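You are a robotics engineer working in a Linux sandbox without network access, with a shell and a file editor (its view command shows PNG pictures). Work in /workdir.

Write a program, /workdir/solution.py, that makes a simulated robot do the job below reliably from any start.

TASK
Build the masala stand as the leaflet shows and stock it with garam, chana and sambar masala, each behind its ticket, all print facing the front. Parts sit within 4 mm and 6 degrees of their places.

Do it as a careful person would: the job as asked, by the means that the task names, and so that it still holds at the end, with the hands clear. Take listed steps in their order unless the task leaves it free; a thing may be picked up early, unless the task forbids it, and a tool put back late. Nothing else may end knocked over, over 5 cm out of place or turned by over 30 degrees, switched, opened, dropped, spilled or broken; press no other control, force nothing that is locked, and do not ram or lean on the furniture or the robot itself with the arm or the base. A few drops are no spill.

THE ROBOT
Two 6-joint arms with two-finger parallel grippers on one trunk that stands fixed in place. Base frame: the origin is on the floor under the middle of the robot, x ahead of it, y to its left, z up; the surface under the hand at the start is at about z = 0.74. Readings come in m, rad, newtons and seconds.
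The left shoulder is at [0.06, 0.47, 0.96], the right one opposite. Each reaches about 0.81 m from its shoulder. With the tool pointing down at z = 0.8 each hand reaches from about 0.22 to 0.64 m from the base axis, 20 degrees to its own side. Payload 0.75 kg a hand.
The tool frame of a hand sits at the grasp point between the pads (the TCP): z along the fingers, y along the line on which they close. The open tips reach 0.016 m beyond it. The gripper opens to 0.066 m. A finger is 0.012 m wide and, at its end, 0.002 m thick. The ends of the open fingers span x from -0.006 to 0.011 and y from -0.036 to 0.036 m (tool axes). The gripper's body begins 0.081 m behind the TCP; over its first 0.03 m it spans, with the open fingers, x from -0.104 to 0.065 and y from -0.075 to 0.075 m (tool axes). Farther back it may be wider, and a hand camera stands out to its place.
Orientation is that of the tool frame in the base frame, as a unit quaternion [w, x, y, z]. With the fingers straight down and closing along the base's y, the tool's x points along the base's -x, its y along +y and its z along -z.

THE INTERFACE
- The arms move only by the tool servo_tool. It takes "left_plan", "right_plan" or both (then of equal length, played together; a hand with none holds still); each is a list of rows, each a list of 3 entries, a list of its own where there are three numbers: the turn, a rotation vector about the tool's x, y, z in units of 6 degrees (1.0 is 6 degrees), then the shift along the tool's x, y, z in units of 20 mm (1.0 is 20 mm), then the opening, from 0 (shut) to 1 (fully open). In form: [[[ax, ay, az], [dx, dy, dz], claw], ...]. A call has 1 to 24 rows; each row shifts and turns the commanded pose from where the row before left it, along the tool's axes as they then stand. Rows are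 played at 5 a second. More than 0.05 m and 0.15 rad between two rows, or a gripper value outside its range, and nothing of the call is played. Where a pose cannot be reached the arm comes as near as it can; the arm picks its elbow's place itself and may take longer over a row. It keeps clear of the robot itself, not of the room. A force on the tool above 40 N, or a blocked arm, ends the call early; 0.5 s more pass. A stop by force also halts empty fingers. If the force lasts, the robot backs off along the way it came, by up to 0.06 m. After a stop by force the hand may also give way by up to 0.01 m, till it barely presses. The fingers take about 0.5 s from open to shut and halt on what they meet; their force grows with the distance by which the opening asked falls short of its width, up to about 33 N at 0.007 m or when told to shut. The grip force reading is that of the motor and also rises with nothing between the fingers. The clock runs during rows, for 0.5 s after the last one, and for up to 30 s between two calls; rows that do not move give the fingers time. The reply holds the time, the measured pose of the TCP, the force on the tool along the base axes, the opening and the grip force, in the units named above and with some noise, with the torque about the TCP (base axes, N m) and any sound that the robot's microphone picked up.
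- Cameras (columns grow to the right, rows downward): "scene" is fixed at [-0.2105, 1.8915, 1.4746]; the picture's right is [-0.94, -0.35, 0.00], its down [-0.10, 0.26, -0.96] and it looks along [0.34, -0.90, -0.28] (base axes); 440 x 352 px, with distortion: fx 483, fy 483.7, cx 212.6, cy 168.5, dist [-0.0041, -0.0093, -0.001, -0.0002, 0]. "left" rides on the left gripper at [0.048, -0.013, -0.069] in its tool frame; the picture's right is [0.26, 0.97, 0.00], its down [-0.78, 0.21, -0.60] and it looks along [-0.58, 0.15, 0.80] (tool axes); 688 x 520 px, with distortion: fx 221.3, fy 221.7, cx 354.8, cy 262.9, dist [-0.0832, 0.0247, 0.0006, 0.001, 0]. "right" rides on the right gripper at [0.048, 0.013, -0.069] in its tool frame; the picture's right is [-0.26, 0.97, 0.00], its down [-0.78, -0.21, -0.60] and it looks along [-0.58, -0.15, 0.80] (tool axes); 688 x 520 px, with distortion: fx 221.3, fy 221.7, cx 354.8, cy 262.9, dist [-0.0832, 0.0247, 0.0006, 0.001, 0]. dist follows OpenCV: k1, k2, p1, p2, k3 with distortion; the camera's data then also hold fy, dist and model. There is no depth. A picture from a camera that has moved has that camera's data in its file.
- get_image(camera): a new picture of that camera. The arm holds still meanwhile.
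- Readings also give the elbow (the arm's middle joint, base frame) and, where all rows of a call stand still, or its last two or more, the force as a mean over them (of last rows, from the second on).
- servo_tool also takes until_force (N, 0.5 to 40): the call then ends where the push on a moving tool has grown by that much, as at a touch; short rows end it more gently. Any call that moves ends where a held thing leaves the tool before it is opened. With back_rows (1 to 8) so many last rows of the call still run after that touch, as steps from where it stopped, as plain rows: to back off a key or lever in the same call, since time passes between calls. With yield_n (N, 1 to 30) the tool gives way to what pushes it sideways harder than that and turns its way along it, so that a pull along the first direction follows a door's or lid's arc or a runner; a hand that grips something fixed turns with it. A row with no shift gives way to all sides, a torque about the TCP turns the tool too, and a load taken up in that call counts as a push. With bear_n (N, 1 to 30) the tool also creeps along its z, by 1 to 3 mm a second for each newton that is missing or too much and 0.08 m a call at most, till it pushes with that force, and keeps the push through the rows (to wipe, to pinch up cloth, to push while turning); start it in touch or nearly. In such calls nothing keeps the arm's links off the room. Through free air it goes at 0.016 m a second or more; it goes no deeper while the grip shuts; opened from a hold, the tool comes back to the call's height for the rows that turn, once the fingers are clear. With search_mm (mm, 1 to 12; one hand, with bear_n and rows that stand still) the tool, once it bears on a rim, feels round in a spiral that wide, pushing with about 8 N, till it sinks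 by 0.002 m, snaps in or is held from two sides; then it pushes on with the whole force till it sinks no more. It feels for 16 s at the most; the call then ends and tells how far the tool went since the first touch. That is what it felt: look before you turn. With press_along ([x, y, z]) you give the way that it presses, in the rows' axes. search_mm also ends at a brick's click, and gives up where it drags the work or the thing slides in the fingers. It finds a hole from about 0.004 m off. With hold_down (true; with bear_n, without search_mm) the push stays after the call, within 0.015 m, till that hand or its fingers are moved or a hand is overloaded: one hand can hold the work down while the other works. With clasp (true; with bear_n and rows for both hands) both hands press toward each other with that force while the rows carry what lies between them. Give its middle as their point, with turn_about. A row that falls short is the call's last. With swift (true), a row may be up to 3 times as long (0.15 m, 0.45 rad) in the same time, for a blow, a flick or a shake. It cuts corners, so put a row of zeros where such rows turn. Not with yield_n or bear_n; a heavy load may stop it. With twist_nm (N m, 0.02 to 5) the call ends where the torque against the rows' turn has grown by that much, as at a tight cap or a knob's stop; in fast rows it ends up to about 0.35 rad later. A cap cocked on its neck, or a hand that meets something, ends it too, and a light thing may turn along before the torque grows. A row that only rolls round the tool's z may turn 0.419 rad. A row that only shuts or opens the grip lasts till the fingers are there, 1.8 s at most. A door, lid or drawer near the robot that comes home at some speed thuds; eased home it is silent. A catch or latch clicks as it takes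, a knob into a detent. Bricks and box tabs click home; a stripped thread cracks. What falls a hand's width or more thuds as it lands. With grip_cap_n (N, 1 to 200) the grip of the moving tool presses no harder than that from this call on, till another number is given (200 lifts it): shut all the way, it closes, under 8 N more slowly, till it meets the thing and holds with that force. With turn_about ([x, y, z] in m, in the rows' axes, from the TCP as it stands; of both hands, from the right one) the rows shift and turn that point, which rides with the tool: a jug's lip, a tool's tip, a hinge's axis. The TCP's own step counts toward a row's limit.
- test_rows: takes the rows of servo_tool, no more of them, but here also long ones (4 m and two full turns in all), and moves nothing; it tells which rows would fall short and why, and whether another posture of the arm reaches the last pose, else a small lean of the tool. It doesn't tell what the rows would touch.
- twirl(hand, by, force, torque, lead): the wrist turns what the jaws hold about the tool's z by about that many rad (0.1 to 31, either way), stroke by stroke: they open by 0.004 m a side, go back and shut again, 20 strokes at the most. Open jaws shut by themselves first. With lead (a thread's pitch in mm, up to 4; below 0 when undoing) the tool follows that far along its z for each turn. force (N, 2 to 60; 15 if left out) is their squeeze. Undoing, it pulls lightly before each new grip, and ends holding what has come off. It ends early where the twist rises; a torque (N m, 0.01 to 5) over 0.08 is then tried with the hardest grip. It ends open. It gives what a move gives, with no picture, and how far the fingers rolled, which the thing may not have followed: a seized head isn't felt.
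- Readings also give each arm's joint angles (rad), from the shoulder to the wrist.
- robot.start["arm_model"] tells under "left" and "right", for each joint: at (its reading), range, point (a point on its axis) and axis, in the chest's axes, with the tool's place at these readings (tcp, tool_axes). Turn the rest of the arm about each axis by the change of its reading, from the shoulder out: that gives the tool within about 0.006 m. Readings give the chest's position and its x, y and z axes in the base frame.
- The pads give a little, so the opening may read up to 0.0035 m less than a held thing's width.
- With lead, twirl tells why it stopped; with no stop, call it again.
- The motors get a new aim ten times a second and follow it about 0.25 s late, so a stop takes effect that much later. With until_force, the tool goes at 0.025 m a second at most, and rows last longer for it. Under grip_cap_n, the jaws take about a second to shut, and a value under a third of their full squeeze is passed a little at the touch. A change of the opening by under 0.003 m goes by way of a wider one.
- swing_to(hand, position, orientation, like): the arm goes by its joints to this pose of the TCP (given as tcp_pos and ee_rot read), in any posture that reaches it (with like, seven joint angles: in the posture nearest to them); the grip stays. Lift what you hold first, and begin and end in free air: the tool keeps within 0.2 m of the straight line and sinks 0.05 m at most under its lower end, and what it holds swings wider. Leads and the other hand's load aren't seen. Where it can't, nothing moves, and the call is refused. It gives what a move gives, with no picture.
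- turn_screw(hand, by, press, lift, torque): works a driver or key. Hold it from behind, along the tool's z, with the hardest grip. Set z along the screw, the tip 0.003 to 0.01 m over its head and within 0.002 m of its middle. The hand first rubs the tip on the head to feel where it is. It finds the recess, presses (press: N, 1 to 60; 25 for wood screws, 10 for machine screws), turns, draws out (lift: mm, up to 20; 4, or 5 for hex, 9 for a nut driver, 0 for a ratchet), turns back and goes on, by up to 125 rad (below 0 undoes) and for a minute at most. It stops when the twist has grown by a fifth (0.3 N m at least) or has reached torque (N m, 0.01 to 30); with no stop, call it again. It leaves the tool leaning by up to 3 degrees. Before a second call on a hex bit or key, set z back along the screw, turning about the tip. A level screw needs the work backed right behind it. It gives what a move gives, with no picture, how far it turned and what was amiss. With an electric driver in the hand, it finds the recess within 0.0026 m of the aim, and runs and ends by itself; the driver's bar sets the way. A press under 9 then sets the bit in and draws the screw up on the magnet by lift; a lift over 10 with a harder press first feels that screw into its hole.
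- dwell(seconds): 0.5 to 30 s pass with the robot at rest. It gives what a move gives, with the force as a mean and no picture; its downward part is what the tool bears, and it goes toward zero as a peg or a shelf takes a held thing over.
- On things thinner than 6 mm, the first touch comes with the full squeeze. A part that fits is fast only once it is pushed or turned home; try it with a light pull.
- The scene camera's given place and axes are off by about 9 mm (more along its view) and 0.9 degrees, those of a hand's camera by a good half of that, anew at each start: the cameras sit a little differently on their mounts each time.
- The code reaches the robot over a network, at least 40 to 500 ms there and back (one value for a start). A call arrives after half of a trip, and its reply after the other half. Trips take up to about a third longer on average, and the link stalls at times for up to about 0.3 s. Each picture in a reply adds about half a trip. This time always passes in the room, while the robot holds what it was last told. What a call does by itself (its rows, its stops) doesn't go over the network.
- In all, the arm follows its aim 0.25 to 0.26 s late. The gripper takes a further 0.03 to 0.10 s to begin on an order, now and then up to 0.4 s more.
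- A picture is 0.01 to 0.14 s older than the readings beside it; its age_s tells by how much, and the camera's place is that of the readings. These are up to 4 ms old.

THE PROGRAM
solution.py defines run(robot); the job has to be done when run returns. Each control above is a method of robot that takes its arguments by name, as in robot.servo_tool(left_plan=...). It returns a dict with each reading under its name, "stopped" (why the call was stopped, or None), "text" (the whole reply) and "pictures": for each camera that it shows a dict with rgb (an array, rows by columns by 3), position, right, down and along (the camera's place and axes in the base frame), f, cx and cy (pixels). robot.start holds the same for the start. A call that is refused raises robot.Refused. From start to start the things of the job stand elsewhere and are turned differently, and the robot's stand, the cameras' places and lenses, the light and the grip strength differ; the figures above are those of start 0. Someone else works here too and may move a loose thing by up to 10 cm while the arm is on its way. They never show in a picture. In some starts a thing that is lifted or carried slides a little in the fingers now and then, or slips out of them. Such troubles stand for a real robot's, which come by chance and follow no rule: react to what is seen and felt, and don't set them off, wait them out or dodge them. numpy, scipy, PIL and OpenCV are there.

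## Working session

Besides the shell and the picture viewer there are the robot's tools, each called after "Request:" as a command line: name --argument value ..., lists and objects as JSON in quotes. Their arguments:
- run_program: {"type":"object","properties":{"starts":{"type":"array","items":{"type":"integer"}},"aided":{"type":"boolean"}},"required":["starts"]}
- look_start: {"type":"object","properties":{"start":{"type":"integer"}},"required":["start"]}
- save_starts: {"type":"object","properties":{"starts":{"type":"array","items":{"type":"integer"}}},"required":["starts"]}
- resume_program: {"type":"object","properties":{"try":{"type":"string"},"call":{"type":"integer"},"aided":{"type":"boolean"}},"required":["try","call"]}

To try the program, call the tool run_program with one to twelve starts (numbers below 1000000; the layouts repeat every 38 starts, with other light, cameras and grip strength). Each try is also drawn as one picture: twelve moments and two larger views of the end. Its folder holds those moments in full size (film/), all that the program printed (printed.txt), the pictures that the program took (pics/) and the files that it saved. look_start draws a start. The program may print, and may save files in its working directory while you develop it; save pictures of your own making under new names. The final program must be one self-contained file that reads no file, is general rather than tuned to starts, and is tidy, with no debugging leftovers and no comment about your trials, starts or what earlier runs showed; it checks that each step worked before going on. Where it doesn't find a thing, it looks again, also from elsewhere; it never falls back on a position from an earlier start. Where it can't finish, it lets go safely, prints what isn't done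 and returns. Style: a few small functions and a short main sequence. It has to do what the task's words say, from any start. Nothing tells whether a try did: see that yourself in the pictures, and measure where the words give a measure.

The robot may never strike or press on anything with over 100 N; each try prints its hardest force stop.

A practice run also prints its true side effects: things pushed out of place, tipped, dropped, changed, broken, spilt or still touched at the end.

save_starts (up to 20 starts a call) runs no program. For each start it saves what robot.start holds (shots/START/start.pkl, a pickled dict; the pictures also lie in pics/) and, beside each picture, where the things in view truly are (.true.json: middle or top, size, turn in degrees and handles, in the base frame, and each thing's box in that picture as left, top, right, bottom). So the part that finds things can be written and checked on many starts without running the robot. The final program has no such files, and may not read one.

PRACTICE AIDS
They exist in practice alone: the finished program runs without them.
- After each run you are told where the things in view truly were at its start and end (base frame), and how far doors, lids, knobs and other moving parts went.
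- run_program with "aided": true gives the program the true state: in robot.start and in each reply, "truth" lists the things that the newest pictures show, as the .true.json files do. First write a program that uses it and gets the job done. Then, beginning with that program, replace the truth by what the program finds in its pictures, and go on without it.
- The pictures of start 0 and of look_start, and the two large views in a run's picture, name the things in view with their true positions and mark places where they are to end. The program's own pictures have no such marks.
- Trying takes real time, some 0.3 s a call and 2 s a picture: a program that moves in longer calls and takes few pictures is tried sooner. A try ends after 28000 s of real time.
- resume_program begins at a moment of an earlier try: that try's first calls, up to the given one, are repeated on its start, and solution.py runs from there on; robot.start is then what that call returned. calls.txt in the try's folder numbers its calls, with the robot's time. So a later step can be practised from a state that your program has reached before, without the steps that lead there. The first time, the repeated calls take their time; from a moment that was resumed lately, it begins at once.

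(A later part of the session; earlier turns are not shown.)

```bash
cd /workdir; cat src/g_*.py src/h_*.py
```

```text
# ---------------------------------------------------------------- moving a hand

FULL_WIDTH, FULL_SQUEEZE = 0.066, 200
FRICTION = np.array([1.5, 8.5, 6, 1.5, 2, 2.5]) * 0.001
SAG = np.array([0, 1.15, 0.6, 0, 3, 0]) * 0.001
LOAD_FRICTION = np.array([0, 1.15, 0, 0, 0, 0]) * 0.001
FOREARM_SHAPE = Shape(brick(80, 80, 330, z=-300))
FINGER = np.array([(-2, 0, 16), (8, 0, 16), (-2, 2.5, 16), (8, 2.5, 16), (-27, 6, -50), (29, 6, -50), (-27, 22, -50), (29, 22, -50),
                   (-20, 32, -42), (23, 32, -42), (-20, 7, -81), (20, 7, -81), (-20, 32, -81), (20, 32, -81)]) * MM


@functools.cache
def hand_shape(width_mm):
    body = [block((-30, 27), (-75, 75), (-115, -81)), block((-35, 35), (-38, 38), (-200, -115)),
            prism((-25, 25), (-27, -115), (-27, -150), (-100, -150), (-120, -126), (-106, -95)),
            prism((-26, 26), (27, -81), (27, -105), (66, -105), (68, -78), (56, -62), (40, -72))]
    return Shape(*both_fingers(FINGER, width_mm * MM), *body)


def bounds(shape, pose):
    middle, half = apply(pose, (shape.high + shape.low) / 2), np.abs(pose[:3, :3]) @ (shape.high - shape.low) / 2
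    return middle - half, middle + half


def gap_from(points, shape, reach):
    points = points[((points > shape.low - reach) & (points < shape.high + reach)).all(1)]
    return shape.gaps(points).min(initial=reach)


class Obstacles:
    """Things as they stand now, ready for distance checks."""

    def __init__(self, things):
        self.solids = [(thing, inv(thing.pose)) for thing in things]
        self.low, self.high = np.swapaxes([bounds(thing.shape, thing.pose) for thing in things], 0, 1)

    def near(self, solids, reach):
        """The things within reach of the given shapes at their poses, each with its distance; below zero where they overlap."""
        for shape, pose in solids:
            low, high = bounds(shape, pose)
            for k in np.flatnonzero(((low - reach < self.high) & (high + reach > self.low)).all(1)):
                thing, back = self.solids[k]
                gap = min(gap_from(apply(back @ pose, shape.edges[0][::2]), thing.shape, reach),
                          gap_from(apply(inv(back @ pose), thing.shape.edges[0][::2]), shape, reach))
                if gap < reach:
                    yield thing, gap

    def gap(self, solids, reach=0.03):
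        return min((gap for _, gap in self.near(solids, reach)), default=reach)

    def clear(self, solids, reach):
        return not any(self.near(solids, reach))


def apart(start, end):
    """Roughly how far the hand travels between two sets of joint readings."""
    return np.abs(end - start) @ (0.6, 0.6, 0.45, 0.25, 0.3, 0.25)


def steps_to(start, end, length):
    """Joint readings on the even way from start to end, about so far apart at the tool."""
    count = int(apart(start, end) / length / 1.5) + 1
    return list(start + np.outer(np.arange(1, count + 1) / count, end - start))


def straightened(stops, clear):
    """Joint readings along a way, without the stops that can be skipped and with a pause at the others."""
    last = next(k for k in range(len(stops) - 1, 0, -1) if k == 1 or clear(stops[0], stops[k]))
    return steps_to(stops[0], stops[last], 0.04) + ([stops[last]] + straightened(stops[last:], clear) if stops[last + 1:] else [])


class Hand(Arm):
    """An arm that can be moved, with what it holds."""

    def __init__(self, robot, name, side):
        super().__init__(name, side)
        self.robot, self.opening, self.held = robot, FULL_WIDTH, None
        self.way, self.drift = np.zeros(6), np.eye(4)
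        self.read(robot.start)
        self.order = self.forward(self.q)

    @property
    def pose(self):
        return self.drift @ self.true_pose(self.q)

    def read(self, reply):
        pose = shift(*reply[self.name + "_tcp_pos"])
        pose[:3, :3] = Rotation.from_quat(np.roll(reply[self.name + "_ee_rot"], -1)).as_matrix()
        self.q, self.width = self.backward(pose), reply[self.name + "_grip_width"]
        self.force, self.reply = np.array(reply[self.name + "_wrist_force"]), reply

    def look(self):
        view = View(self, self.robot.get_image(camera=self.name)["pictures"][self.name], self.width)
        self.q, view.drift = view.q, self.drift
        view.place()
        self.view = view
        return view

    def within_limits(self, q):
        return (q > JOINT_LOW).all() and (q < JOINT_HIGH).all()

    def solids(self, q, width, load=None):
        """The shapes of the hand, its forearm and its load, with their poses at these joint readings."""
        _, wrist, tool = self.drift @ shift(*self.errors[6:9]) @ self.links(q + self.joint_errors(q, self.errors))
        return [(hand_shape(2 * round(width / MM / 2)), tool), (FOREARM_SHAPE, wrist)] + ([(load[0], tool @ load[1])] if load else [])

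    def solids_at(self, tools, width):
        return [solid for tool in tools for solid in self.solids(self.solve(inv(self.drift) @ tool), width)]

    def body(self):
        return [Thing(self.name, shape, pose) for shape, pose in self.solids(self.q, self.width)]

    def send(self, orders, **options):
        """Plays joint orders as rows; returns why it stopped early, or None."""
        poses = [self.order]
        for q in orders:
            poses += between(poses[-1], self.forward(q), 0.045, 0.14)
        steps = [to_vector(inv(a) @ b) for a, b in zip(poses, poses[1:])]
        rows = [[(s[3:] / (6 * DEG)).tolist(), (s[:3] / 0.02).tolist(), self.opening / FULL_WIDTH] for s in steps]
        for first in range(0, len(rows), 24):
            reply = self.robot.servo_tool(**{self.name + "_plan": rows[first:first + 24]}, **options)
            self.read(reply)
            self.order = self.forward(self.q) if reply["stopped"] else poses[min(first + 24, len(rows))]
            self.check_hold()
            if reply["stopped"]:
                return reply["stopped"]

    def check_hold(self):
        thing = self.held
        if thing and self.width < thickness(thing.shape) - 0.0028:
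            self.held = None
            thing.put(thing.pose, None)
            raise Trouble(f"the {thing.name} slipped out of the fingers", thing)

    def order_for(self, q):
        """The order that brings each joint to q against its weight and, the way it now moves, its friction."""
        return q + self.way * FRICTION + (self.way * LOAD_FRICTION - SAG) * weight_torques(q)

    def follow(self, path, free=True, **options):
        """Moves through joint readings. In free air, where it ends up tells where its order really stands."""
        orders, last = [], self.q
        for q in path:
            self.way = np.where(np.abs(q - last) > np.minimum(FRICTION / 2, 0.0025), np.sign(q - last), self.way)
            orders.append(self.order_for(q))
            last = q
        stopped = self.send(orders + [orders[-1]] * (1 + (len(path) > 2)), **options)
        if free and not stopped:
            self.order = self.order @ from_vector(0.65 * to_vector(inv(self.order) @ self.forward(self.order_for(self.q))))
        return stopped

    def glide(self, goal, step=0.015, **options):
        """Moves the tool along a straight line."""
        return self.follow(self.solve(inv(self.drift) @ np.array(between(self.pose, goal, step))), **options)

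    def grip(self, opening, squeeze=FULL_SQUEEZE):
        self.opening = opening
        self.send([self.backward(self.order)] * 3, grip_cap_n=squeeze)

    def raised(self, q, size):
        """Joint readings at random about so far above these, and toward the shoulder."""
        pose = self.true_pose(q)
        inward = (self.shoulder - pose[:3, 3]) * (1, 1, 0)
        q = self.solve(shift(*size * (np.random.rand() * 2 * inward + np.random.randn(3) * 0.35 + (0, 0, 0.8))) @ pose)
        return (q + size * np.random.randn(6) * (0, 0, 0, 1, 1.5, 0)).clip(JOINT_LOW + 0.03, JOINT_HIGH - 0.03)

    def route(self, goal, obstacles):
        """A way through the joints from here to the goal that keeps clear of the obstacles. Ways are grown from both ends till two meet."""
        load = self.held and (self.held.shape, self.held.local)
        ends, care = np.array([self.q, goal]), 1
        gaps = np.array([obstacles.gap(self.solids(q, self.width, load)) for q in ends])

        def clear(start, end):
            margin = lambda q: min(0.01 + 0.015 * care, *(gaps - 0.002 + 0.09 * care * apart(q, ends)))
            return all(obstacles.clear(self.solids(q, self.width, load), margin(q)) for q in np.random.permutation(steps_to(start, end, 0.015)))

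        ways = [[self.q]], [[goal]]
        for attempt in range(1500):
            care, side = np.clip(1.3 - attempt / 700, 0, 1), attempt % 2
            way = ways[side][int(len(ways[side]) * np.random.rand() ** 2)]
            part, size = np.random.rand(2) ** 2 * min(attempt / 20, 1) * (0.5, 0.25)
            stop = self.raised(way[-1] + part * (ends[1 - side] - way[-1]), size) if attempt else self.q
            if not attempt or clear(way[-1], stop):
                ways[side].append(way + [stop])
                other = min(ways[1 - side], key=lambda other: apart(other[-1], stop) * np.random.uniform(1, 2))
                if clear(stop, other[-1]):
                    return straightened((way + [stop] + other[::-1])[::1 - 2 * side], clear)
        raise Trouble(f"the {self.name} hand finds no clear way")

    def go(self, goal, obstacles):
        stopped = self.follow(self.route(goal, obstacles))
        self.drift = np.eye(4)
        if stopped:
            raise Trouble(f"the {self.name} hand was stopped: {stopped}")


# ---------------------------------------------------------------- the room and looking at it

WALL_VIEW = 0.55, 0.3, 1.2, 0, 65
REST = 0.30, 0.58, 1.15, 0, 0
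SURVEY = [(0.30, 0.10, 1.06, 0, 0), (0.40, 0.16, 1.06, 75, 0), (0.47, 0.18, 1.06, -15, 10), (0.56, 0.36, 1.08, 0, 12),
          (0.54, 0.62, 1.08, -50, 5), (0.42, 0.44, 1.08, 0, -5), (0.30, 0.40, 1.08, 0, -5)]
STOCK = {"sign": 1, **dict.fromkeys(RACKED, 1), "rail": 1, "other": 2, **dict.fromkeys(LANES, 3)}


class Room:
    """Both hands, everything that has been found, and the steps of the job."""

    def __init__(self, robot):
        self.hands = [Hand(robot, "left", 1), Hand(robot, "right", -1)]
        self.things, self.steps, self.passes = [], leaflet_steps(), {}
        self.base = self.table = None
        self.fixtures = [Thing("table", Shape(brick(900, 1900, 40, x=600, z=-40)), shift(z=TABLE)),
                         Thing("deck", DECK, shift(z=TABLE)), Thing("mast", Shape(brick(300, 130, 900, x=-70)), shift(z=TABLE))]

    def named(self, *names):
        return [thing for thing in self.things if thing.name in names]

    def loose(self):
        """The parts that stand on the table by themselves, and so can be stood aside."""
        return [thing for thing in self.named(*MOVABLE) if not thing.carrier]

    def other(self, hand):
        return self.hands[hand is self.hands[0]]

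    def scene(self):
        """All that may hide something from a camera."""
        return self.things + self.fixtures[1:] + [part for hand in self.hands for part in hand.body()]

    def obstacles(self, hand, without=(), alone=False):
        """All that a hand must keep clear of; alone, without the other arm."""
        things = [thing for thing in self.things if thing.carrier is not hand and thing not in without]
        return Obstacles(self.fixtures + things + ([] if alone else self.other(hand).body()))

    def travel(self, hand, q):
        """Takes a hand to these joint readings, after moving the other one out of its way."""
        other = self.other(hand)
        load = hand.held and (hand.held.shape, hand.held.local)
        sweep = [solid for step in steps_to(hand.q, q, 0.05) for solid in hand.solids(step, hand.width, load)]
        if not other.held and not Obstacles(other.body()).clear(sweep, 0.06):
            self.rest(other)
        hand.go(q, self.obstacles(hand))

    def stance(self, hand, x, y, z, heading, tilt):
        return hand.solve(aim(x, y * hand.side, z, heading * hand.side, tilt))

    def rest(self, hand):
        hand.go(self.stance(hand, *REST), self.obstacles(hand))


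def outlook(bearing, slope, distance, roll):
    """A pose from which a camera sees the origin in the clear part of its picture.

    It looks along the bearing, so far from straight down and rolled about its line of sight."""
    return aim(0, 0, 0, bearing, slope, roll) @ shift(z=-distance) @ turn(1, 12 * DEG)


OUTLOOKS = np.array([outlook(*option) for option in itertools.product(
    range(0, 360, 15), (25, 40, 55, 70), (0.16, 0.21, 0.27, 0.34, 0.42), (-50, 0, 50))])


def clearness(view, thing, scene):
    """How well a view fixes the thing within the plane of its broad face, in pixels for each mm."""
    points, ways = view.edge_points(thing, scene)
    if len(points) < 10:
        return 0
    rows = view.edge_rates(points, ways)[0] @ twist_map(thing.pose @ shift(z=0.02))[:, [0, 2, 4]] / (1, 1, thing.shape.high[0] + 0.03)
    return np.sqrt(np.linalg.eigvalsh(rows.T @ rows)[0].clip(0)) * MM


def vantage(hand, thing, scene, around, merit):
    """Joint readings, clear of what is around, from which the hand's camera sees a broad face of the thing best."""
    places = shift(*apply(thing.pose, thing.shape.high * (0, 0, 0.5))) @ OUTLOOKS
    tools = places @ shift(*-hand.mount[:3, 3])
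    rays = OUTLOOKS[:, :3, 3]
    promise = np.abs(rays @ thing.pose[:3, 1]) / (rays ** 2).sum(1) - 0.3 * hand.strain(tools, 0.6) + np.random.rand(len(rays))
    stances = [hand.q, *hand.solve(tools[np.argsort(-promise)[:np.isfinite(promise).sum()]])]
    view, options = copy.copy(hand.view), [(0, hand.q)]
    view.drift, view.slack = np.eye(4), np.zeros(6)
    for view.q in itertools.islice((q for q in stances if around.clear(hand.solids(q, hand.width), 0.04)), 40):
        view.place()
        options.append((merit(view, thing, scene) - 0.1 * np.abs(view.q - hand.q).max(), view.q))
    return max(options, key=lambda option: option[0])


def calibrate_cameras(room):
    """Sees the fingers against the wall, to learn where each camera sits and what white is to it."""
    for hand in room.hands[::-1]:
        for lift in (0, 0.06, -0.04):
            room.travel(hand, room.stance(hand, *np.add(WALL_VIEW, (0, 0, lift, 0, 200 * abs(lift)))))
            views = []
            for opening in (FULL_WIDTH, 0.02):
                hand.grip(opening)
                views.append(hand.look())
            hand.mount, fit = fit_mount(hand, views)
            if fit > 0.6:
                break
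        else:
            raise Trouble(f"the {hand.name} camera does not show the fingers")
        hand.white = np.float32(np.median(views[0].rgb[20:150].reshape(-1, 3), 0))
        hand.grip(0.002)


def views_of(room, hand, point):
    """Pictures of a place from above, with the arm in differing postures."""
    views, heading = [], np.arctan2(*(point - hand.shoulder)[1::-1]) / DEG
    for bearing, steep, roll in ((0, 10, 0), (30, 20, 60), (-30, 20, -60), (0, 45, -30), (-15, 30, 80)):
        options = itertools.product(range(steep, 66, 5), np.arange(0.26, 0.62, 0.03))
        for slope, distance in sorted(options, key=lambda option: option[1] + option[0] * 0.004):
            tool = shift(*point) @ outlook(heading + bearing * hand.side, slope, distance, roll * hand.side) @ shift(*-hand.mount[:3, 3])
            if tool[2, 3] > 1.0 and hand.within_limits(hand.solve(tool)):
                room.travel(hand, hand.solve(tool))
                views.append(hand.look())
                break
    return views


def rough_base(views):
    """The middle of the broad maroon patch, and the way its sides run."""
    patch = cv2.GaussianBlur(votes(views, "maroon", 0.05), (0, 0), 2) > 0.6
    patch = cv2.morphologyEx(np.uint8(patch), cv2.MORPH_OPEN, cv2.getStructuringElement(cv2.MORPH_ELLIPSE, (25, 25)))
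    if not patch.any():
        raise Trouble("the base is not to be seen")
    outline = max(cv2.findContours(patch, cv2.RETR_LIST, cv2.CHAIN_APPROX_SIMPLE)[0], key=cv2.contourArea)
    (column, row), _, angle = cv2.minAreaRect(outline)
    return planar(GRID_X[0] + row * CELL, GRID_Y[0] + column * CELL, -angle * DEG)


def calibrate_arms(room, views):
    """Finds the base, and from the way it shows in many pictures, the errors of both arms."""
    pose = rough_base(views)
    base = Thing("base", BASE, pose)
    close = [view for hand in room.hands for view in views_of(room, hand, pose[:3, 3] + (0, 0, 0.04))]
    turns = np.array([-9, -6, -3, 0, 3, 6, 9]) * DEG
    for view, quarter in itertools.product(close, range(4)):
        fit, shown = lock_on(base, view, turns + quarter * np.pi / 2)
        if fit > 0.72:
            break
    base.local = planar(*shown[:2, 3], yaw_of(shown))
    locked = []
    for view in close:
        fit, shown = lock_on(base, view, turns)
        if fit > 0.72:
            view.slack = to_vector(inv(view.camera) @ base.pose @ inv(shown) @ view.camera)
            view.place()
            locked.append(view)
    if any(sum(view.arm is hand for view in locked) < 2 for hand in room.hands):
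        raise Trouble("the base could not be measured")
    adjust(locked, {base: ON_TABLE}, radii=(3, 3, 2, 2, 1.5), arms=room.hands)
    for view in views + close:
        view.place()
    room.base, room.things = base, [base]
    return close


def overview(room, offset):
    views = []
    for hand in room.hands:
        for stance in SURVEY:
            room.travel(hand, room.stance(hand, *np.add(stance, offset)))
            views.append(hand.look())
    return views


def take_stock(room, views):
    """Lists the things that the views show; returns the kinds of which some are missing."""
    for wide, (kind, count) in itertools.product((False, True), STOCK.items()):
        if len(room.named(kind)) < count:
            discover(views, kind, room.things, count - len(room.named(kind)), wide)
    return [kind for kind, count in STOCK.items() if len(room.named(kind)) < count]


def read_print(room, thing, views):
    """Finds which face of a thing is its front, looking from nearer if need be."""
    for _ in range(3):
        if abs(facing(thing, views, room.things)) > 1.2:
            break
        plainness = lambda view, *_: sum(abs(weight) for weight, *_ in faces(thing, [view], room.things))
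        options = [(*vantage(hand, thing, room.things, room.obstacles(hand, alone=True), plainness), hand) for hand in room.hands]
        _, q, hand = max(options, key=lambda option: option[0])
        room.travel(hand, q)
        observe(room, [hand])
        views.append(hand.view)
    if facing(thing, views, room.things) < 0:
        thing.local = thing.local @ turn(2, np.pi)


def survey(room):
    """Looks over the whole table and lists what stands on it."""
    room.things = []
    for hand in room.hands:
        hand.errors = np.zeros(len(ERROR_SPREAD))
    calibrate_cameras(room)
    above = overview(room, 0)
    views = above + calibrate_arms(room, above)
    for attempt in range(4):
        if attempt == 2:
            views += overview(room, (-0.04, 0.07, 0.02, 20, 6))
        missing = take_stock(room, views)
        adjust(views, {thing: FIXED if thing.carrier else ON_TABLE for thing in room.things}, radii=(3, 3, 2, 2, 1.5), arms=room.hands)
        if not missing:
            break
    else:
        raise Trouble("not found on the table: " + ", ".join(missing))
    room.table = find_table(above, room.things)
    room.things.append(Thing("leaflet", LEAFLET, room.table.pose @ shift(0.13, 0.395, 0)))
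    for thing in room.named("sign", "ticket", *LANES):
        read_print(room, thing, views)
    for ticket, name in zip(sorted(room.named("ticket"), key=lambda thing: greenness(thing, views, room.things)), LANES):
        ticket.name = name + " ticket"
    note("surveyed", views_all=views)
```

```bash
cd /workdir; cat src/i_*.py src/j_*.py
```

```text
# ---------------------------------------------------------------- choosing grasps

PAD = shift(0.003, 0, 0.010)
BACK_OFF = shift(z=-0.05)
# Where on its broad face a part may be pinched (x and z in mm), and what speaks against that point.
PINCHES = {BOX: [(0, 95, 0), (-22, 95, 0.2), (22, 95, 0.2), (-25, 60, 0.6), (25, 60, 0.6), (-22, 15, 1), (22, 15, 1), (0, 102, 1)],
           DIVIDER: [(62, 97, 0.1), (35, 86, 0), (5, 75, 0.6), (-35, 60, 1.2), (70, 50, 1.5), (-70, 30, 2), (0, 15, 1)],
           TICKET: [(0, 32, 0), (-16, 32, 0.6), (16, 32, 0.6), (-19, 12, 1), (19, 12, 1)],
           POST: [(0, 172, 0), (0, 140, 0.3), (0, 90, 0.8)],
           RAIL: [(0, 16, 0), (-20, 16, 0.8), (20, 16, 0.8), (-45, 16, 2.5), (45, 16, 2.5), (0, 6, 1)],
           SIGN: [(0, 54, 0), (-20, 54, 1), (20, 54, 1), (0, 16, 1)]}
TILTS = (0, 10, 20, 28, 35, 40, 45, 52, 60, 75, 90, 110, 135, 160)
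# How far the fingers open beyond a part, how much of that has to be free (mm), and what speaks against so little.
OPENINGS = ((24, 24, 0), (12, 12, 0.3), (10, 0, 5))
MEETINGS = np.array([planar(x, y, yaw * DEG, z) @ turn(1, lean * DEG) for x in (0.28, 0.38) for y in (-0.12, 0, 0.12)
                     for z in (1.08, 1.16) for yaw in range(0, 360, 30) for lean in (0, -30, 30)])
LEAN_COST = 2 * np.abs(MEETINGS[:, 2, 0])
HANDOVER_COST, BLOCKER_COST = 3, 8

Access = collections.namedtuple("Access", "cost opening blockers")
Plan = collections.namedtuple("Plan", "cost thing source chain target tools blockers")
Swing = collections.namedtuple("Swing", "cost thing hand grasp way tools blockers")


def cheapest(options):
    return min(options, key=lambda option: option[0])


def pinch(x, z, tilt, flip):
    """The tool's pose on a part, with the pads at this point of its broad face."""
    return shift(x * MM, 0, z * MM) @ turn(1, (180 - tilt) * DEG) @ turn(2, flip * np.pi) @ inv(PAD)


@functools.cache
def grasps_on(shape):
    """All tool poses at which the hand can hold a part, and what speaks against each."""
    part, found = Obstacles([Thing("part", shape, np.eye(4))]), []
    tilts = {sign * tilt for tilt in TILTS for sign in (1, -1)}
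    for (x, z, cost), tilt, flip, quarter in itertools.product(PINCHES[shape], sorted(tilts), (0, 1), range(1 + (shape is POST))):
        pose = turn(2, quarter * np.pi / 2) @ pinch(x, z, tilt, flip)
        inside = shape.gaps(apply(pose @ PAD, [(0, 0.4 * thickness(shape), -0.03)])).min() < 0
        if part.clear([(hand_shape(round(thickness(shape) / MM) + 24), pose)], 0.006):
            found.append((pose, cost + abs(tilt) / 90 + inside))
    return tuple(map(np.array, zip(*found)))


class Station:
    """A pose at which a part is taken up or set down. It is reached from rise above, and the part is let go at drop."""

    def __init__(self, room, thing, pose, rise=0.04, drop=0, cost=0):
        self.shape, self.pose, self.rise, self.drop, self.cost = thing.shape, pose, rise, drop, cost
        self.obstacles = Obstacles(room.fixtures + [other for other in room.things if other is not thing])

    def strain(self, hand, grasps, spare=1.0):
        tools = self.pose @ grasps
        return hand.strain_along([tools @ BACK_OFF, tools, shift(z=self.rise) @ tools], spare) + self.cost

    def access(self, hand, grasp, loose=(), least=0.003):
        """How wide the fingers can open here, and which of the loose parts would first have to be stood aside."""
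        tool, width = shift(z=1.3 * self.drop) @ self.pose @ grasp, thickness(self.shape)
        best = Access(np.inf, width + 0.01, [])
        for spare, free, cost in OPENINGS[1:] if self.drop else OPENINGS:
            if cost < best.cost:
                blockers = list(dict(self.obstacles.near(hand.solids_at([tool, tool @ BACK_OFF], width + free * MM), least)))
                if all(thing in loose for thing in blockers):
                    best = cheapest([best, Access(cost + BLOCKER_COST * len(blockers), width + spare * MM, blockers)])
        return best


def meeting(room, thing, holds):
    """The best pose in the air at which both hands can have the part in these grasps, or None."""
    middle = shift(*-np.mean([(grasp @ PAD)[:3, 3] for grasp in holds.values()], 0))
    poses = MEETINGS @ middle
    costs = LEAN_COST + sum(hand.strain_along([poses @ grasp, poses @ grasp @ BACK_OFF]) for hand, grasp in holds.items())
    around = Obstacles(room.fixtures + [other for other in room.things if other is not thing])
    for k in np.argsort(costs)[:min(12, np.isfinite(costs).sum())]:
        left, right = (hand.solids_at([poses[k] @ holds[hand]], thickness(thing.shape) + 0.024) for hand in room.hands)
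        if not Obstacles([Thing("hand", *solid) for solid in left]).clear(right, 0.007):
            return None
        if around.clear([*left, *right, (thing.shape, poses[k])], 0.04):
            return poses[k]


def handover_costs(room, grasps):
    """For each grasp of the left hand and each of the right one, what it costs to pass the part between them."""
    if grasps.tobytes() not in room.passes:
        pads = (grasps @ PAD)[:, :3, 3]
        poses = MEETINGS[:, None] @ np.array([shift(*-pad) for pad in pads]) @ grasps
        left, right = (np.float32(hand.strain(poses, 1.5) + LEAN_COST[:, None] / 2) for hand in room.hands)
        costs = np.array([(row[:, None] + right).min(0) for row in left.T]) + HANDOVER_COST
        tips, backs = (np.linalg.norm(points[:, None] - points, axis=2) for points in (pads, (grasps @ shift(z=-0.09))[:, :3, 3]))
        room.passes[grasps.tobytes()] = np.float32(np.where((tips > 0.025) & (backs > 0.125), costs + 0.2 / (backs + 0.01), np.inf))
    return room.passes[grasps.tobytes()]


def cheapest_chain(starts, passes, ends):
    """The best sequence of (hand, grasp) with up to three handovers, and its cost."""
    values = [ends]
    for _ in range(3):
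        values.append(np.array([(passes + values[-1][1]).min(1), (passes.T + values[-1][0]).min(1)]))
    totals = starts + values
    count, side, k = np.unravel_index(totals.argmin(), totals.shape)
    chain = [(side, k)]
    for value in values[:count][::-1]:
        side, k = 1 - side, ((passes.T if side else passes)[k] + value[1 - side]).argmin()
        chain.append((side, k))
    return totals.min(), chain


def plan(room, thing, targets, loose=()):
    """The cheapest chain of hands and grasps that takes a part from where it is to one of the target stations."""
    grasps, own = grasps_on(thing.shape)
    held = np.zeros(len(grasps), bool)
    if thing.carrier in room.hands:
        grasps, own, held = np.r_[grasps, [inv(thing.local)]], np.r_[own, 0], np.r_[held, True]
        source, starts = None, np.array([np.where(held & (thing.carrier is hand), 0, np.inf) for hand in room.hands])
    else:
        source = Station(room, thing, thing.pose)
        starts = np.array([source.strain(hand, grasps) + own / 2 for hand in room.hands])
    ends = np.array([[target.strain(hand, grasps, np.where(held, 0.4, 1)[:, None]) + own for hand in room.hands] for target in targets])
    passes, known = handover_costs(room, grasps) + np.float32(own[:, None] + own) / 2, {}
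    while True:
        cost, chain = cheapest_chain(starts, passes, ends.min(0))
        if np.isinf(cost):
            return Plan(cost, thing, None, [], None, [], [])
        best = ends[:, chain[-1][0], chain[-1][1]].argmin()
        stops = [(source, *chain[0], starts)] * bool(source) + [(targets[best], *chain[-1], ends[best])]
        pairs = [dict(pair) for pair in zip(chain, chain[1:])]
        if fresh := [stop for stop in stops if stop[:3] not in known]:
            station, side, k, costs = fresh[0]
            known[station, side, k] = station.access(room.hands[side], grasps[k], loose, 0.001 if held[k] else 0.003)
            costs[side, k] += known[station, side, k].cost
        elif bad := next((pair for pair in pairs if meeting(room, thing, {room.hands[i]: grasps[pair[i]] for i in pair}) is None), None):
            passes[bad[0], bad[1]] = np.inf
        else:
            return Plan(cost, thing, source, [(room.hands[side], grasps[k]) for side, k in chain], targets[best],
                        [station.pose @ grasps[k] for station, _, k, _ in stops], sum((known[stop[:3]].blockers for stop in stops), []))


def swings():
    """Ways to get the open fingers slantwise around one end of a box and swing it round or draw it in: cost, grasp, and the box's way."""
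    for slant, end, side in itertools.product((15, 25, 33, 40, 46), (0, np.pi), (1, -1)):
        hook, angle = 12 - slant / 8, -side * slant * DEG
        span = thickness(BOX) / np.cos(angle) + hook * MM * abs(np.tan(angle))
        corner = turn(2, end) @ shift(BOX.high[0], side * BOX.high[1]) @ turn(2, angle) @ shift(y=-side * span / 2)
        for cost, pivot, degrees, draw in ((0, -0.04, max(slant, 28), 0.02), (0.5, -0.04, max(slant, 28), 0), (1, 0, max(slant, 28), 0), (2, -0.04, 15, 0.06)):
            middle = turn(2, end) @ shift(pivot)
            way = [shift(*corner[:3, 0] * draw * part) @ middle @ turn(2, -side * degrees * DEG * part) @ inv(middle) for part in np.linspace(0, 1, 5)]
            for z, tilt, flip in itertools.product((55, 75, 95), (40, 50, 60, 70, 80), (0, 1)):
                yield cost + slant / 8 + z / 100, corner @ pinch(6 - hook, z, -tilt, flip), np.array(way)


def plan_swing(room, box, loose=()):
    """The best swing for a box that stands too far off for a square grasp."""
    options, best = [], Swing(np.inf, box, None, None, None, [], [])
    for (cost, grasp, way), hand in itertools.product(swings(), room.hands):
        tools = box.pose @ np.array([grasp @ BACK_OFF, *(way @ grasp), way[-1] @ grasp @ BACK_OFF])
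        options.append(Swing(cost + hand.strain_along(tools, 0.3), box, hand, grasp, way, tools, []))
    around = Obstacles(room.fixtures + [other for other in room.things if other is not box])
    for option in sorted(options, key=lambda option: option.cost):
        if option.cost < best.cost and Obstacles([box]).clear(option.hand.solids_at(option.tools[:2], FULL_WIDTH), 0.001):
            solids = option.hand.solids_at(option.tools, FULL_WIDTH) + [(BOX, shift(z=0.01) @ pose) for pose in box.pose @ option.way[1:]]
            blockers = list(dict(around.near(solids, 0.003)))
            if all(thing in loose for thing in blockers):
                best = cheapest([best, option._replace(cost=option.cost + BLOCKER_COST * len(blockers), blockers=blockers)])
    return best


# ---------------------------------------------------------------- the stand, and where it can be built

class Seat:
    """The place of one part on the base (mm), and how it goes in.

    It is brought from rise above, meets the stand at depth, is held back by lead till then and let go at drop."""

    def __init__(self, name, shape, x, y, z, depth, rise, yaw=0, lead=0, drop=0, bearer=None):
        self.name, self.shape, self.bearer, self.part, self.aside = name, shape, bearer, None, 0
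        self.depth, self.rise, self.lead, self.drop = np.array([depth, rise, lead, drop]) * MM
        self.local = planar(x * MM, y * MM, yaw * DEG, z * MM)

    aside = 0

    def nearest(self, base, pose):
        return max(self.poses(base), key=lambda own: own[:3, 0] @ pose[:3, 0])

    def goal(self, base, pose):
        """Where a part that is near this pose has to go, given how the part that bears it really sits."""
        if not self.bearer:
            return self.nearest(base, pose)
        return self.bearer.part.pose @ inv(self.bearer.nearest(base, self.bearer.part.pose)) @ self.nearest(base, pose)

    def poses(self, base):
        """The poses that fill this seat equally well."""
        ways = {RAIL: 2, POST: 4}.get(self.shape, 1)
        return [base.pose @ self.local @ turn(2, 2 * np.pi * k / ways) for k in range(ways)]

    def stations(self, room, thing):
        return [Station(room, thing, pose, self.rise, self.drop) for pose in self.poses(room.base)]

    def wrists(self):
        """Where, seen from the base, a wrist may be that holds the part over this seat."""
        x, z, _ = PINCHES[self.shape][0]
        tilt = 20 if self.shape is RAIL else 38
        tools = [turn(2, quarter * np.pi / 2 * (self.shape is POST)) @ pinch(x, z, sign * tilt, 0) for sign in (1, -1) for quarter in (0, 1)]
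        return (shift(z=self.rise) @ self.local @ np.array(tools) @ shift(z=-HAND))[:, :3, 3]


def leaflet_steps():
    """The seats of each step, in the leaflet's order."""
    rail = Seat("rail", RAIL, 0, -106, 16, 12, 35, drop=7)
    posts = [Seat("post", POST, x, 105, 30, 50, 68) for x in (-115, 115)]
    return [[Seat("divider", DIVIDER, x, 2, 12, 68, 85, yaw=90, lead=-3) for x in SLOTS],
            [rail],
            [Seat(name + " ticket", TICKET, x, -106, 24, 12, 30, bearer=rail) for name, x in LANES.items()],
            *[[Seat(name, BOX, x, y, z, depth, depth + 14) for name, x in LANES.items()]
              for y, z, depth in ((-53.5, 22, 65), (4.5, 47, 62), (62, 72, 52))],
            posts,
            [Seat("sign", SIGN, 0, 105, 195, 20, 38)]]


def foresee(room, thing, place):
    """The room as it will be when the last part of this kind is due, with the base at this place; and the stations for that part."""
    seats = [seat for step in room.steps for seat in step]
    *earlier, last = seats[:max(k for k, seat in enumerate(seats) if seat.name == thing.name) + 1]
    earlier += [seat for step in room.steps if last in step for seat in step if seat is not last]
    later = copy.copy(room)
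    later.base = Thing("base", BASE, planar(*place))
    later.things = [other for other in room.things if other.name not in [seat.name for seat in [last, *earlier]] and other is not room.base]
    later.things += [later.base] + [Thing(seat.name, seat.shape, seat.local, later.base) for seat in set(earlier)]
    return later, last.stations(later, thing)


def farthest(room, seat, places):
    """How far the nearer arm must stretch to fill a seat, with the base at each of these places (x, y, yaw)."""
    wrists = seat.wrists()
    flat = (places[:, 0] + 1j * places[:, 1])[:, None] + np.exp(1j * places[:, 2:]) * (wrists[:, 0] + 1j * wrists[:, 1])
    return np.min([np.hypot(np.abs(flat - complex(*hand.shoulder[:2])), wrists[:, 2] + TABLE - hand.shoulder[2]) for hand in room.hands], (0, 2))


def stretch_at(room, places):
    return np.max([farthest(room, seat, np.atleast_2d(places)) for step in room.steps for seat in step], 0)


def place_of(pose):
    return np.r_[pose[:2, 3], yaw_of(pose)]


# Walls of the base that can be pinched: x, y and z of their tops, their thickness (mm), and the way they run.
WALLS = [(x, y, z, width, 0) for x in (-112, -70, -22, 22, 70, 112) for y, z, width in ((-83, 30, 14), (-24.5, 55, 13), (33.5, 80, 13))]
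WALLS += [(x, 103, 80, 38, 0) for x in (-85, -22, 22, 85)]
WALLS += [(x, y, z, 18.6, 90) for x in (-150.7, 150.7) for y, z in ((-58, 30), (2, 55), (62, 80))]
MOVABLE = {"sign": 0.003, "rail": 0.003, **dict.fromkeys(LANES, 0.012)}
EASY_REACH = 0.555


def dragged(place, grip, moves, steps=12):
    """The places that the base passes through as its grip point is drawn along each of the moves."""
    point, yaw = complex(*place[:2]) + np.exp(1j * place[2]) * grip, np.full(len(moves), place[2])
    places = []
    for k in range(1, steps + 1):
        yaw = yaw + (np.conj(np.exp(1j * yaw) * grip) * moves / steps).imag / (0.2 ** 2 + abs(grip) ** 2)
        middle = point + moves * k / steps - np.exp(1j * yaw) * grip
        places.append(np.c_[middle.real, middle.imag, yaw])
    return np.array(places)


def base_gap(places, thing):
    """How near the base comes to a thing on the table, at each of these places."""
    low, high = thing.shape.low, thing.shape.high
    xs, ys = (np.linspace(low[k], high[k], int((high[k] - low[k]) / 0.02) + 2) for k in (0, 1))
    outline = apply(thing.pose, [(x, y, 0) for x in xs for y in ys if x in xs[[0, -1]] or y in ys[[0, -1]]])
    local = np.complex64(outline[:, 0] + 1j * outline[:, 1] - (places[..., :1] + 1j * places[..., 1:2])) * np.exp(-1j * places[..., 2:])
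    return np.maximum(np.abs(local.real) - BASE.high[0], np.abs(local.imag) - BASE.high[1]).min(-1)


def rate_pulls(room, wall):
    """Rates straight pulls at one wall: for each, the stretch that is left plus its drawbacks, and the base's way."""
    here = place_of(room.base.pose)
    moves = np.array([complex(x, y) for x in np.arange(-0.33, 0.01, 0.01) for y in np.arange(-0.1, 0.101, 0.01)])
    slant = np.abs(np.cos(np.angle(moves) - here[2] - wall[4] * DEG))
    ways = dragged(here, complex(*wall[:2]) * MM, moves)
    stretch = stretch_at(room, ways[-1])
    front = ways[-1, :, 0] - np.abs(np.c_[np.cos(ways[-1, :, 2]), np.sin(ways[-1, :, 2])]) @ BASE.high[:2]
    overhang = (room.table.pose[0, 3] + TABLE_TOP.low[0] - front).clip(0)
    costs = np.maximum(stretch, EASY_REACH) + 0.05 * stretch + 0.01 * np.abs(moves) + 0.25 * overhang + 0.002 * slant
    keep = (overhang < 0.025) & (front > 0.235) & (stretch < stretch_at(room, here) - 0.006) & ((slant < 0.7) | (wall[3] > 30))
    ways, costs = ways[:, keep], costs[keep]
    for thing in room.things:
        now = base_gap(here, thing)
        if thing is not room.base and not thing.carrier and now < 0.2:
            gaps = base_gap(ways, thing).min(0)
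            crowding = np.where(gaps < min(0.006, now - 0.002), np.inf, 0.4 * (min(0.025, now) - gaps).clip(0))
            costs += np.minimum(crowding, MOVABLE.get(thing.name, np.inf))
    return costs, ways


def wall_grasps(wall):
    x, y, z, _, yaw = wall
    seat = planar(x * MM, y * MM, yaw * DEG, z * MM)
    return np.array([seat @ pinch(0, abs(tilt) / 14 - 2, tilt, flip) for tilt in (-38, -28, -15, 0, 15, 28, 38) for flip in (0, 1)])


def choose_pull(room):
    """The pull that best brings the base within reach: hand, wall, grasp, the base's way and what is in that way; or None."""
    options = []
    for wall in WALLS:
        costs, ways = rate_pulls(room, wall)
        grasps = wall_grasps(wall)
        for k in np.argsort(costs)[:min(40, np.isfinite(costs).sum())]:
            poses = np.array([shift(z=0.05) @ room.base.pose, room.base.pose, planar(*ways[5, k]), planar(*ways[-1, k])])
            for hand in room.hands:
                strain = hand.strain_along(poses[:, None] @ grasps)
                options += [(costs[k] + 0.002 * strain[j], hand, wall, grasps[j], ways[:, k]) for j in np.flatnonzero(np.isfinite(strain))]
    for _, hand, wall, grasp, way in sorted(options, key=lambda option: option[0])[:300]:
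        loose = [thing for thing in room.loose() if base_gap(way, thing).min() < min(0.008, base_gap(place_of(room.base.pose), thing) - 0.002)]
        around = room.obstacles(hand, [room.base, *loose], alone=True)
        shape = hand_shape(2 * round(wall[3] / 2) + 20)
        if Obstacles([room.base]).clear([(shape, shift(z=0.004) @ room.base.pose @ grasp)], 0.0001) and \
                around.clear([(shape, pose @ grasp) for pose in [room.base.pose] + [planar(*place) for place in way]], 0.008):
            return hand, wall, grasp, way, loose


def free_spots(room, thing, zones):
    """Spots on the table where a part fits, off the zones and no two alike; and how much room it has at each."""
    low, high = thing.shape.low, thing.shape.high
    spots = np.array([planar(x, y, yaw * DEG) for x in np.arange(0.24, 0.7, 0.02) for y in np.arange(-0.8, 0.8, 0.015) for yaw in range(0, 180, 15)])
    outline = np.array([(x, y, 0, 1) for x in np.linspace(low[0], high[0], int(high[0] / 0.015) + 2) for y in (low[1], high[1])]).T
    points = np.swapaxes(spots @ outline, 1, 2)
    gaps = 0.01 + (TABLE_TOP.high[:2] - np.abs(points @ inv(room.table.pose).T)[..., :2]).min((1, 2))
    for shape, pose in [(other.shape, other.pose) for other in room.things if other is not thing and not other.carrier] + zones:
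        local = (points @ inv(pose).T)[..., :2]
        gaps = np.minimum(gaps, np.maximum(local - shape.high[:2], shape.low[:2] - local).max(2).min(1))
        spots, points, gaps = (values[gaps > 0.015] for values in (spots, points, gaps))
    merits, kept = gaps.clip(0, 0.06) - 0.02 * np.abs(spots[:, 0, 3] - 0.42), []
    while len(kept) < 200 and np.isfinite(merits).any():
        kept.append(best := merits.argmax())
        merits[(np.linalg.norm(spots[:, :2, 3] - spots[best, :2, 3], axis=1) < 0.04) & (np.abs(spots[:, :2, 0] @ spots[best, :2, 0]) > 0.9)] = -np.inf
    return np.r_[spots[kept], spots[kept] @ turn(2, np.pi)], np.tile(gaps[kept].clip(0, 0.06), 2)


def parking(room, thing, zones, place):
    """Stations on the table at which a part can wait until it is due, the base being at this place by then."""
    spots, gaps = free_spots(room, thing, zones + [(BASE, planar(*place) @ shift(y=-0.06))])
    (later, goals), here = foresee(room, thing, place), Station(room, thing, thing.pose)
    grasps = grasps_on(thing.shape)[0][grasps_on(thing.shape)[1] < 0.8]
    there, onward = [], []
    for hand in room.hands:
        strain = hand.strain(spots[:, None] @ grasps)
        there.append((strain + here.strain(hand, grasps)).min(1))
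        onward.append(np.minimum(strain + np.min([goal.strain(hand, grasps) for goal in goals], 0), strain + 5).min(1))
    costs = np.min(there, 0).clip(0, 6) + np.min(onward, 0) - 80 * gaps
    stations = []
    for k in np.argsort(costs)[:40]:
        cost = plan(later, Thing(thing.name, thing.shape, spots[k]), goals).cost
        stations.append(Station(room, thing, spots[k], cost=min(cost, 30) - 80 * gaps[k]))
        if sum(station.cost < 10 for station in stations) == 12:
            break
    if not stations:
        raise Trouble(f"there is no room to stand the {thing.name} aside")
    return stations
```

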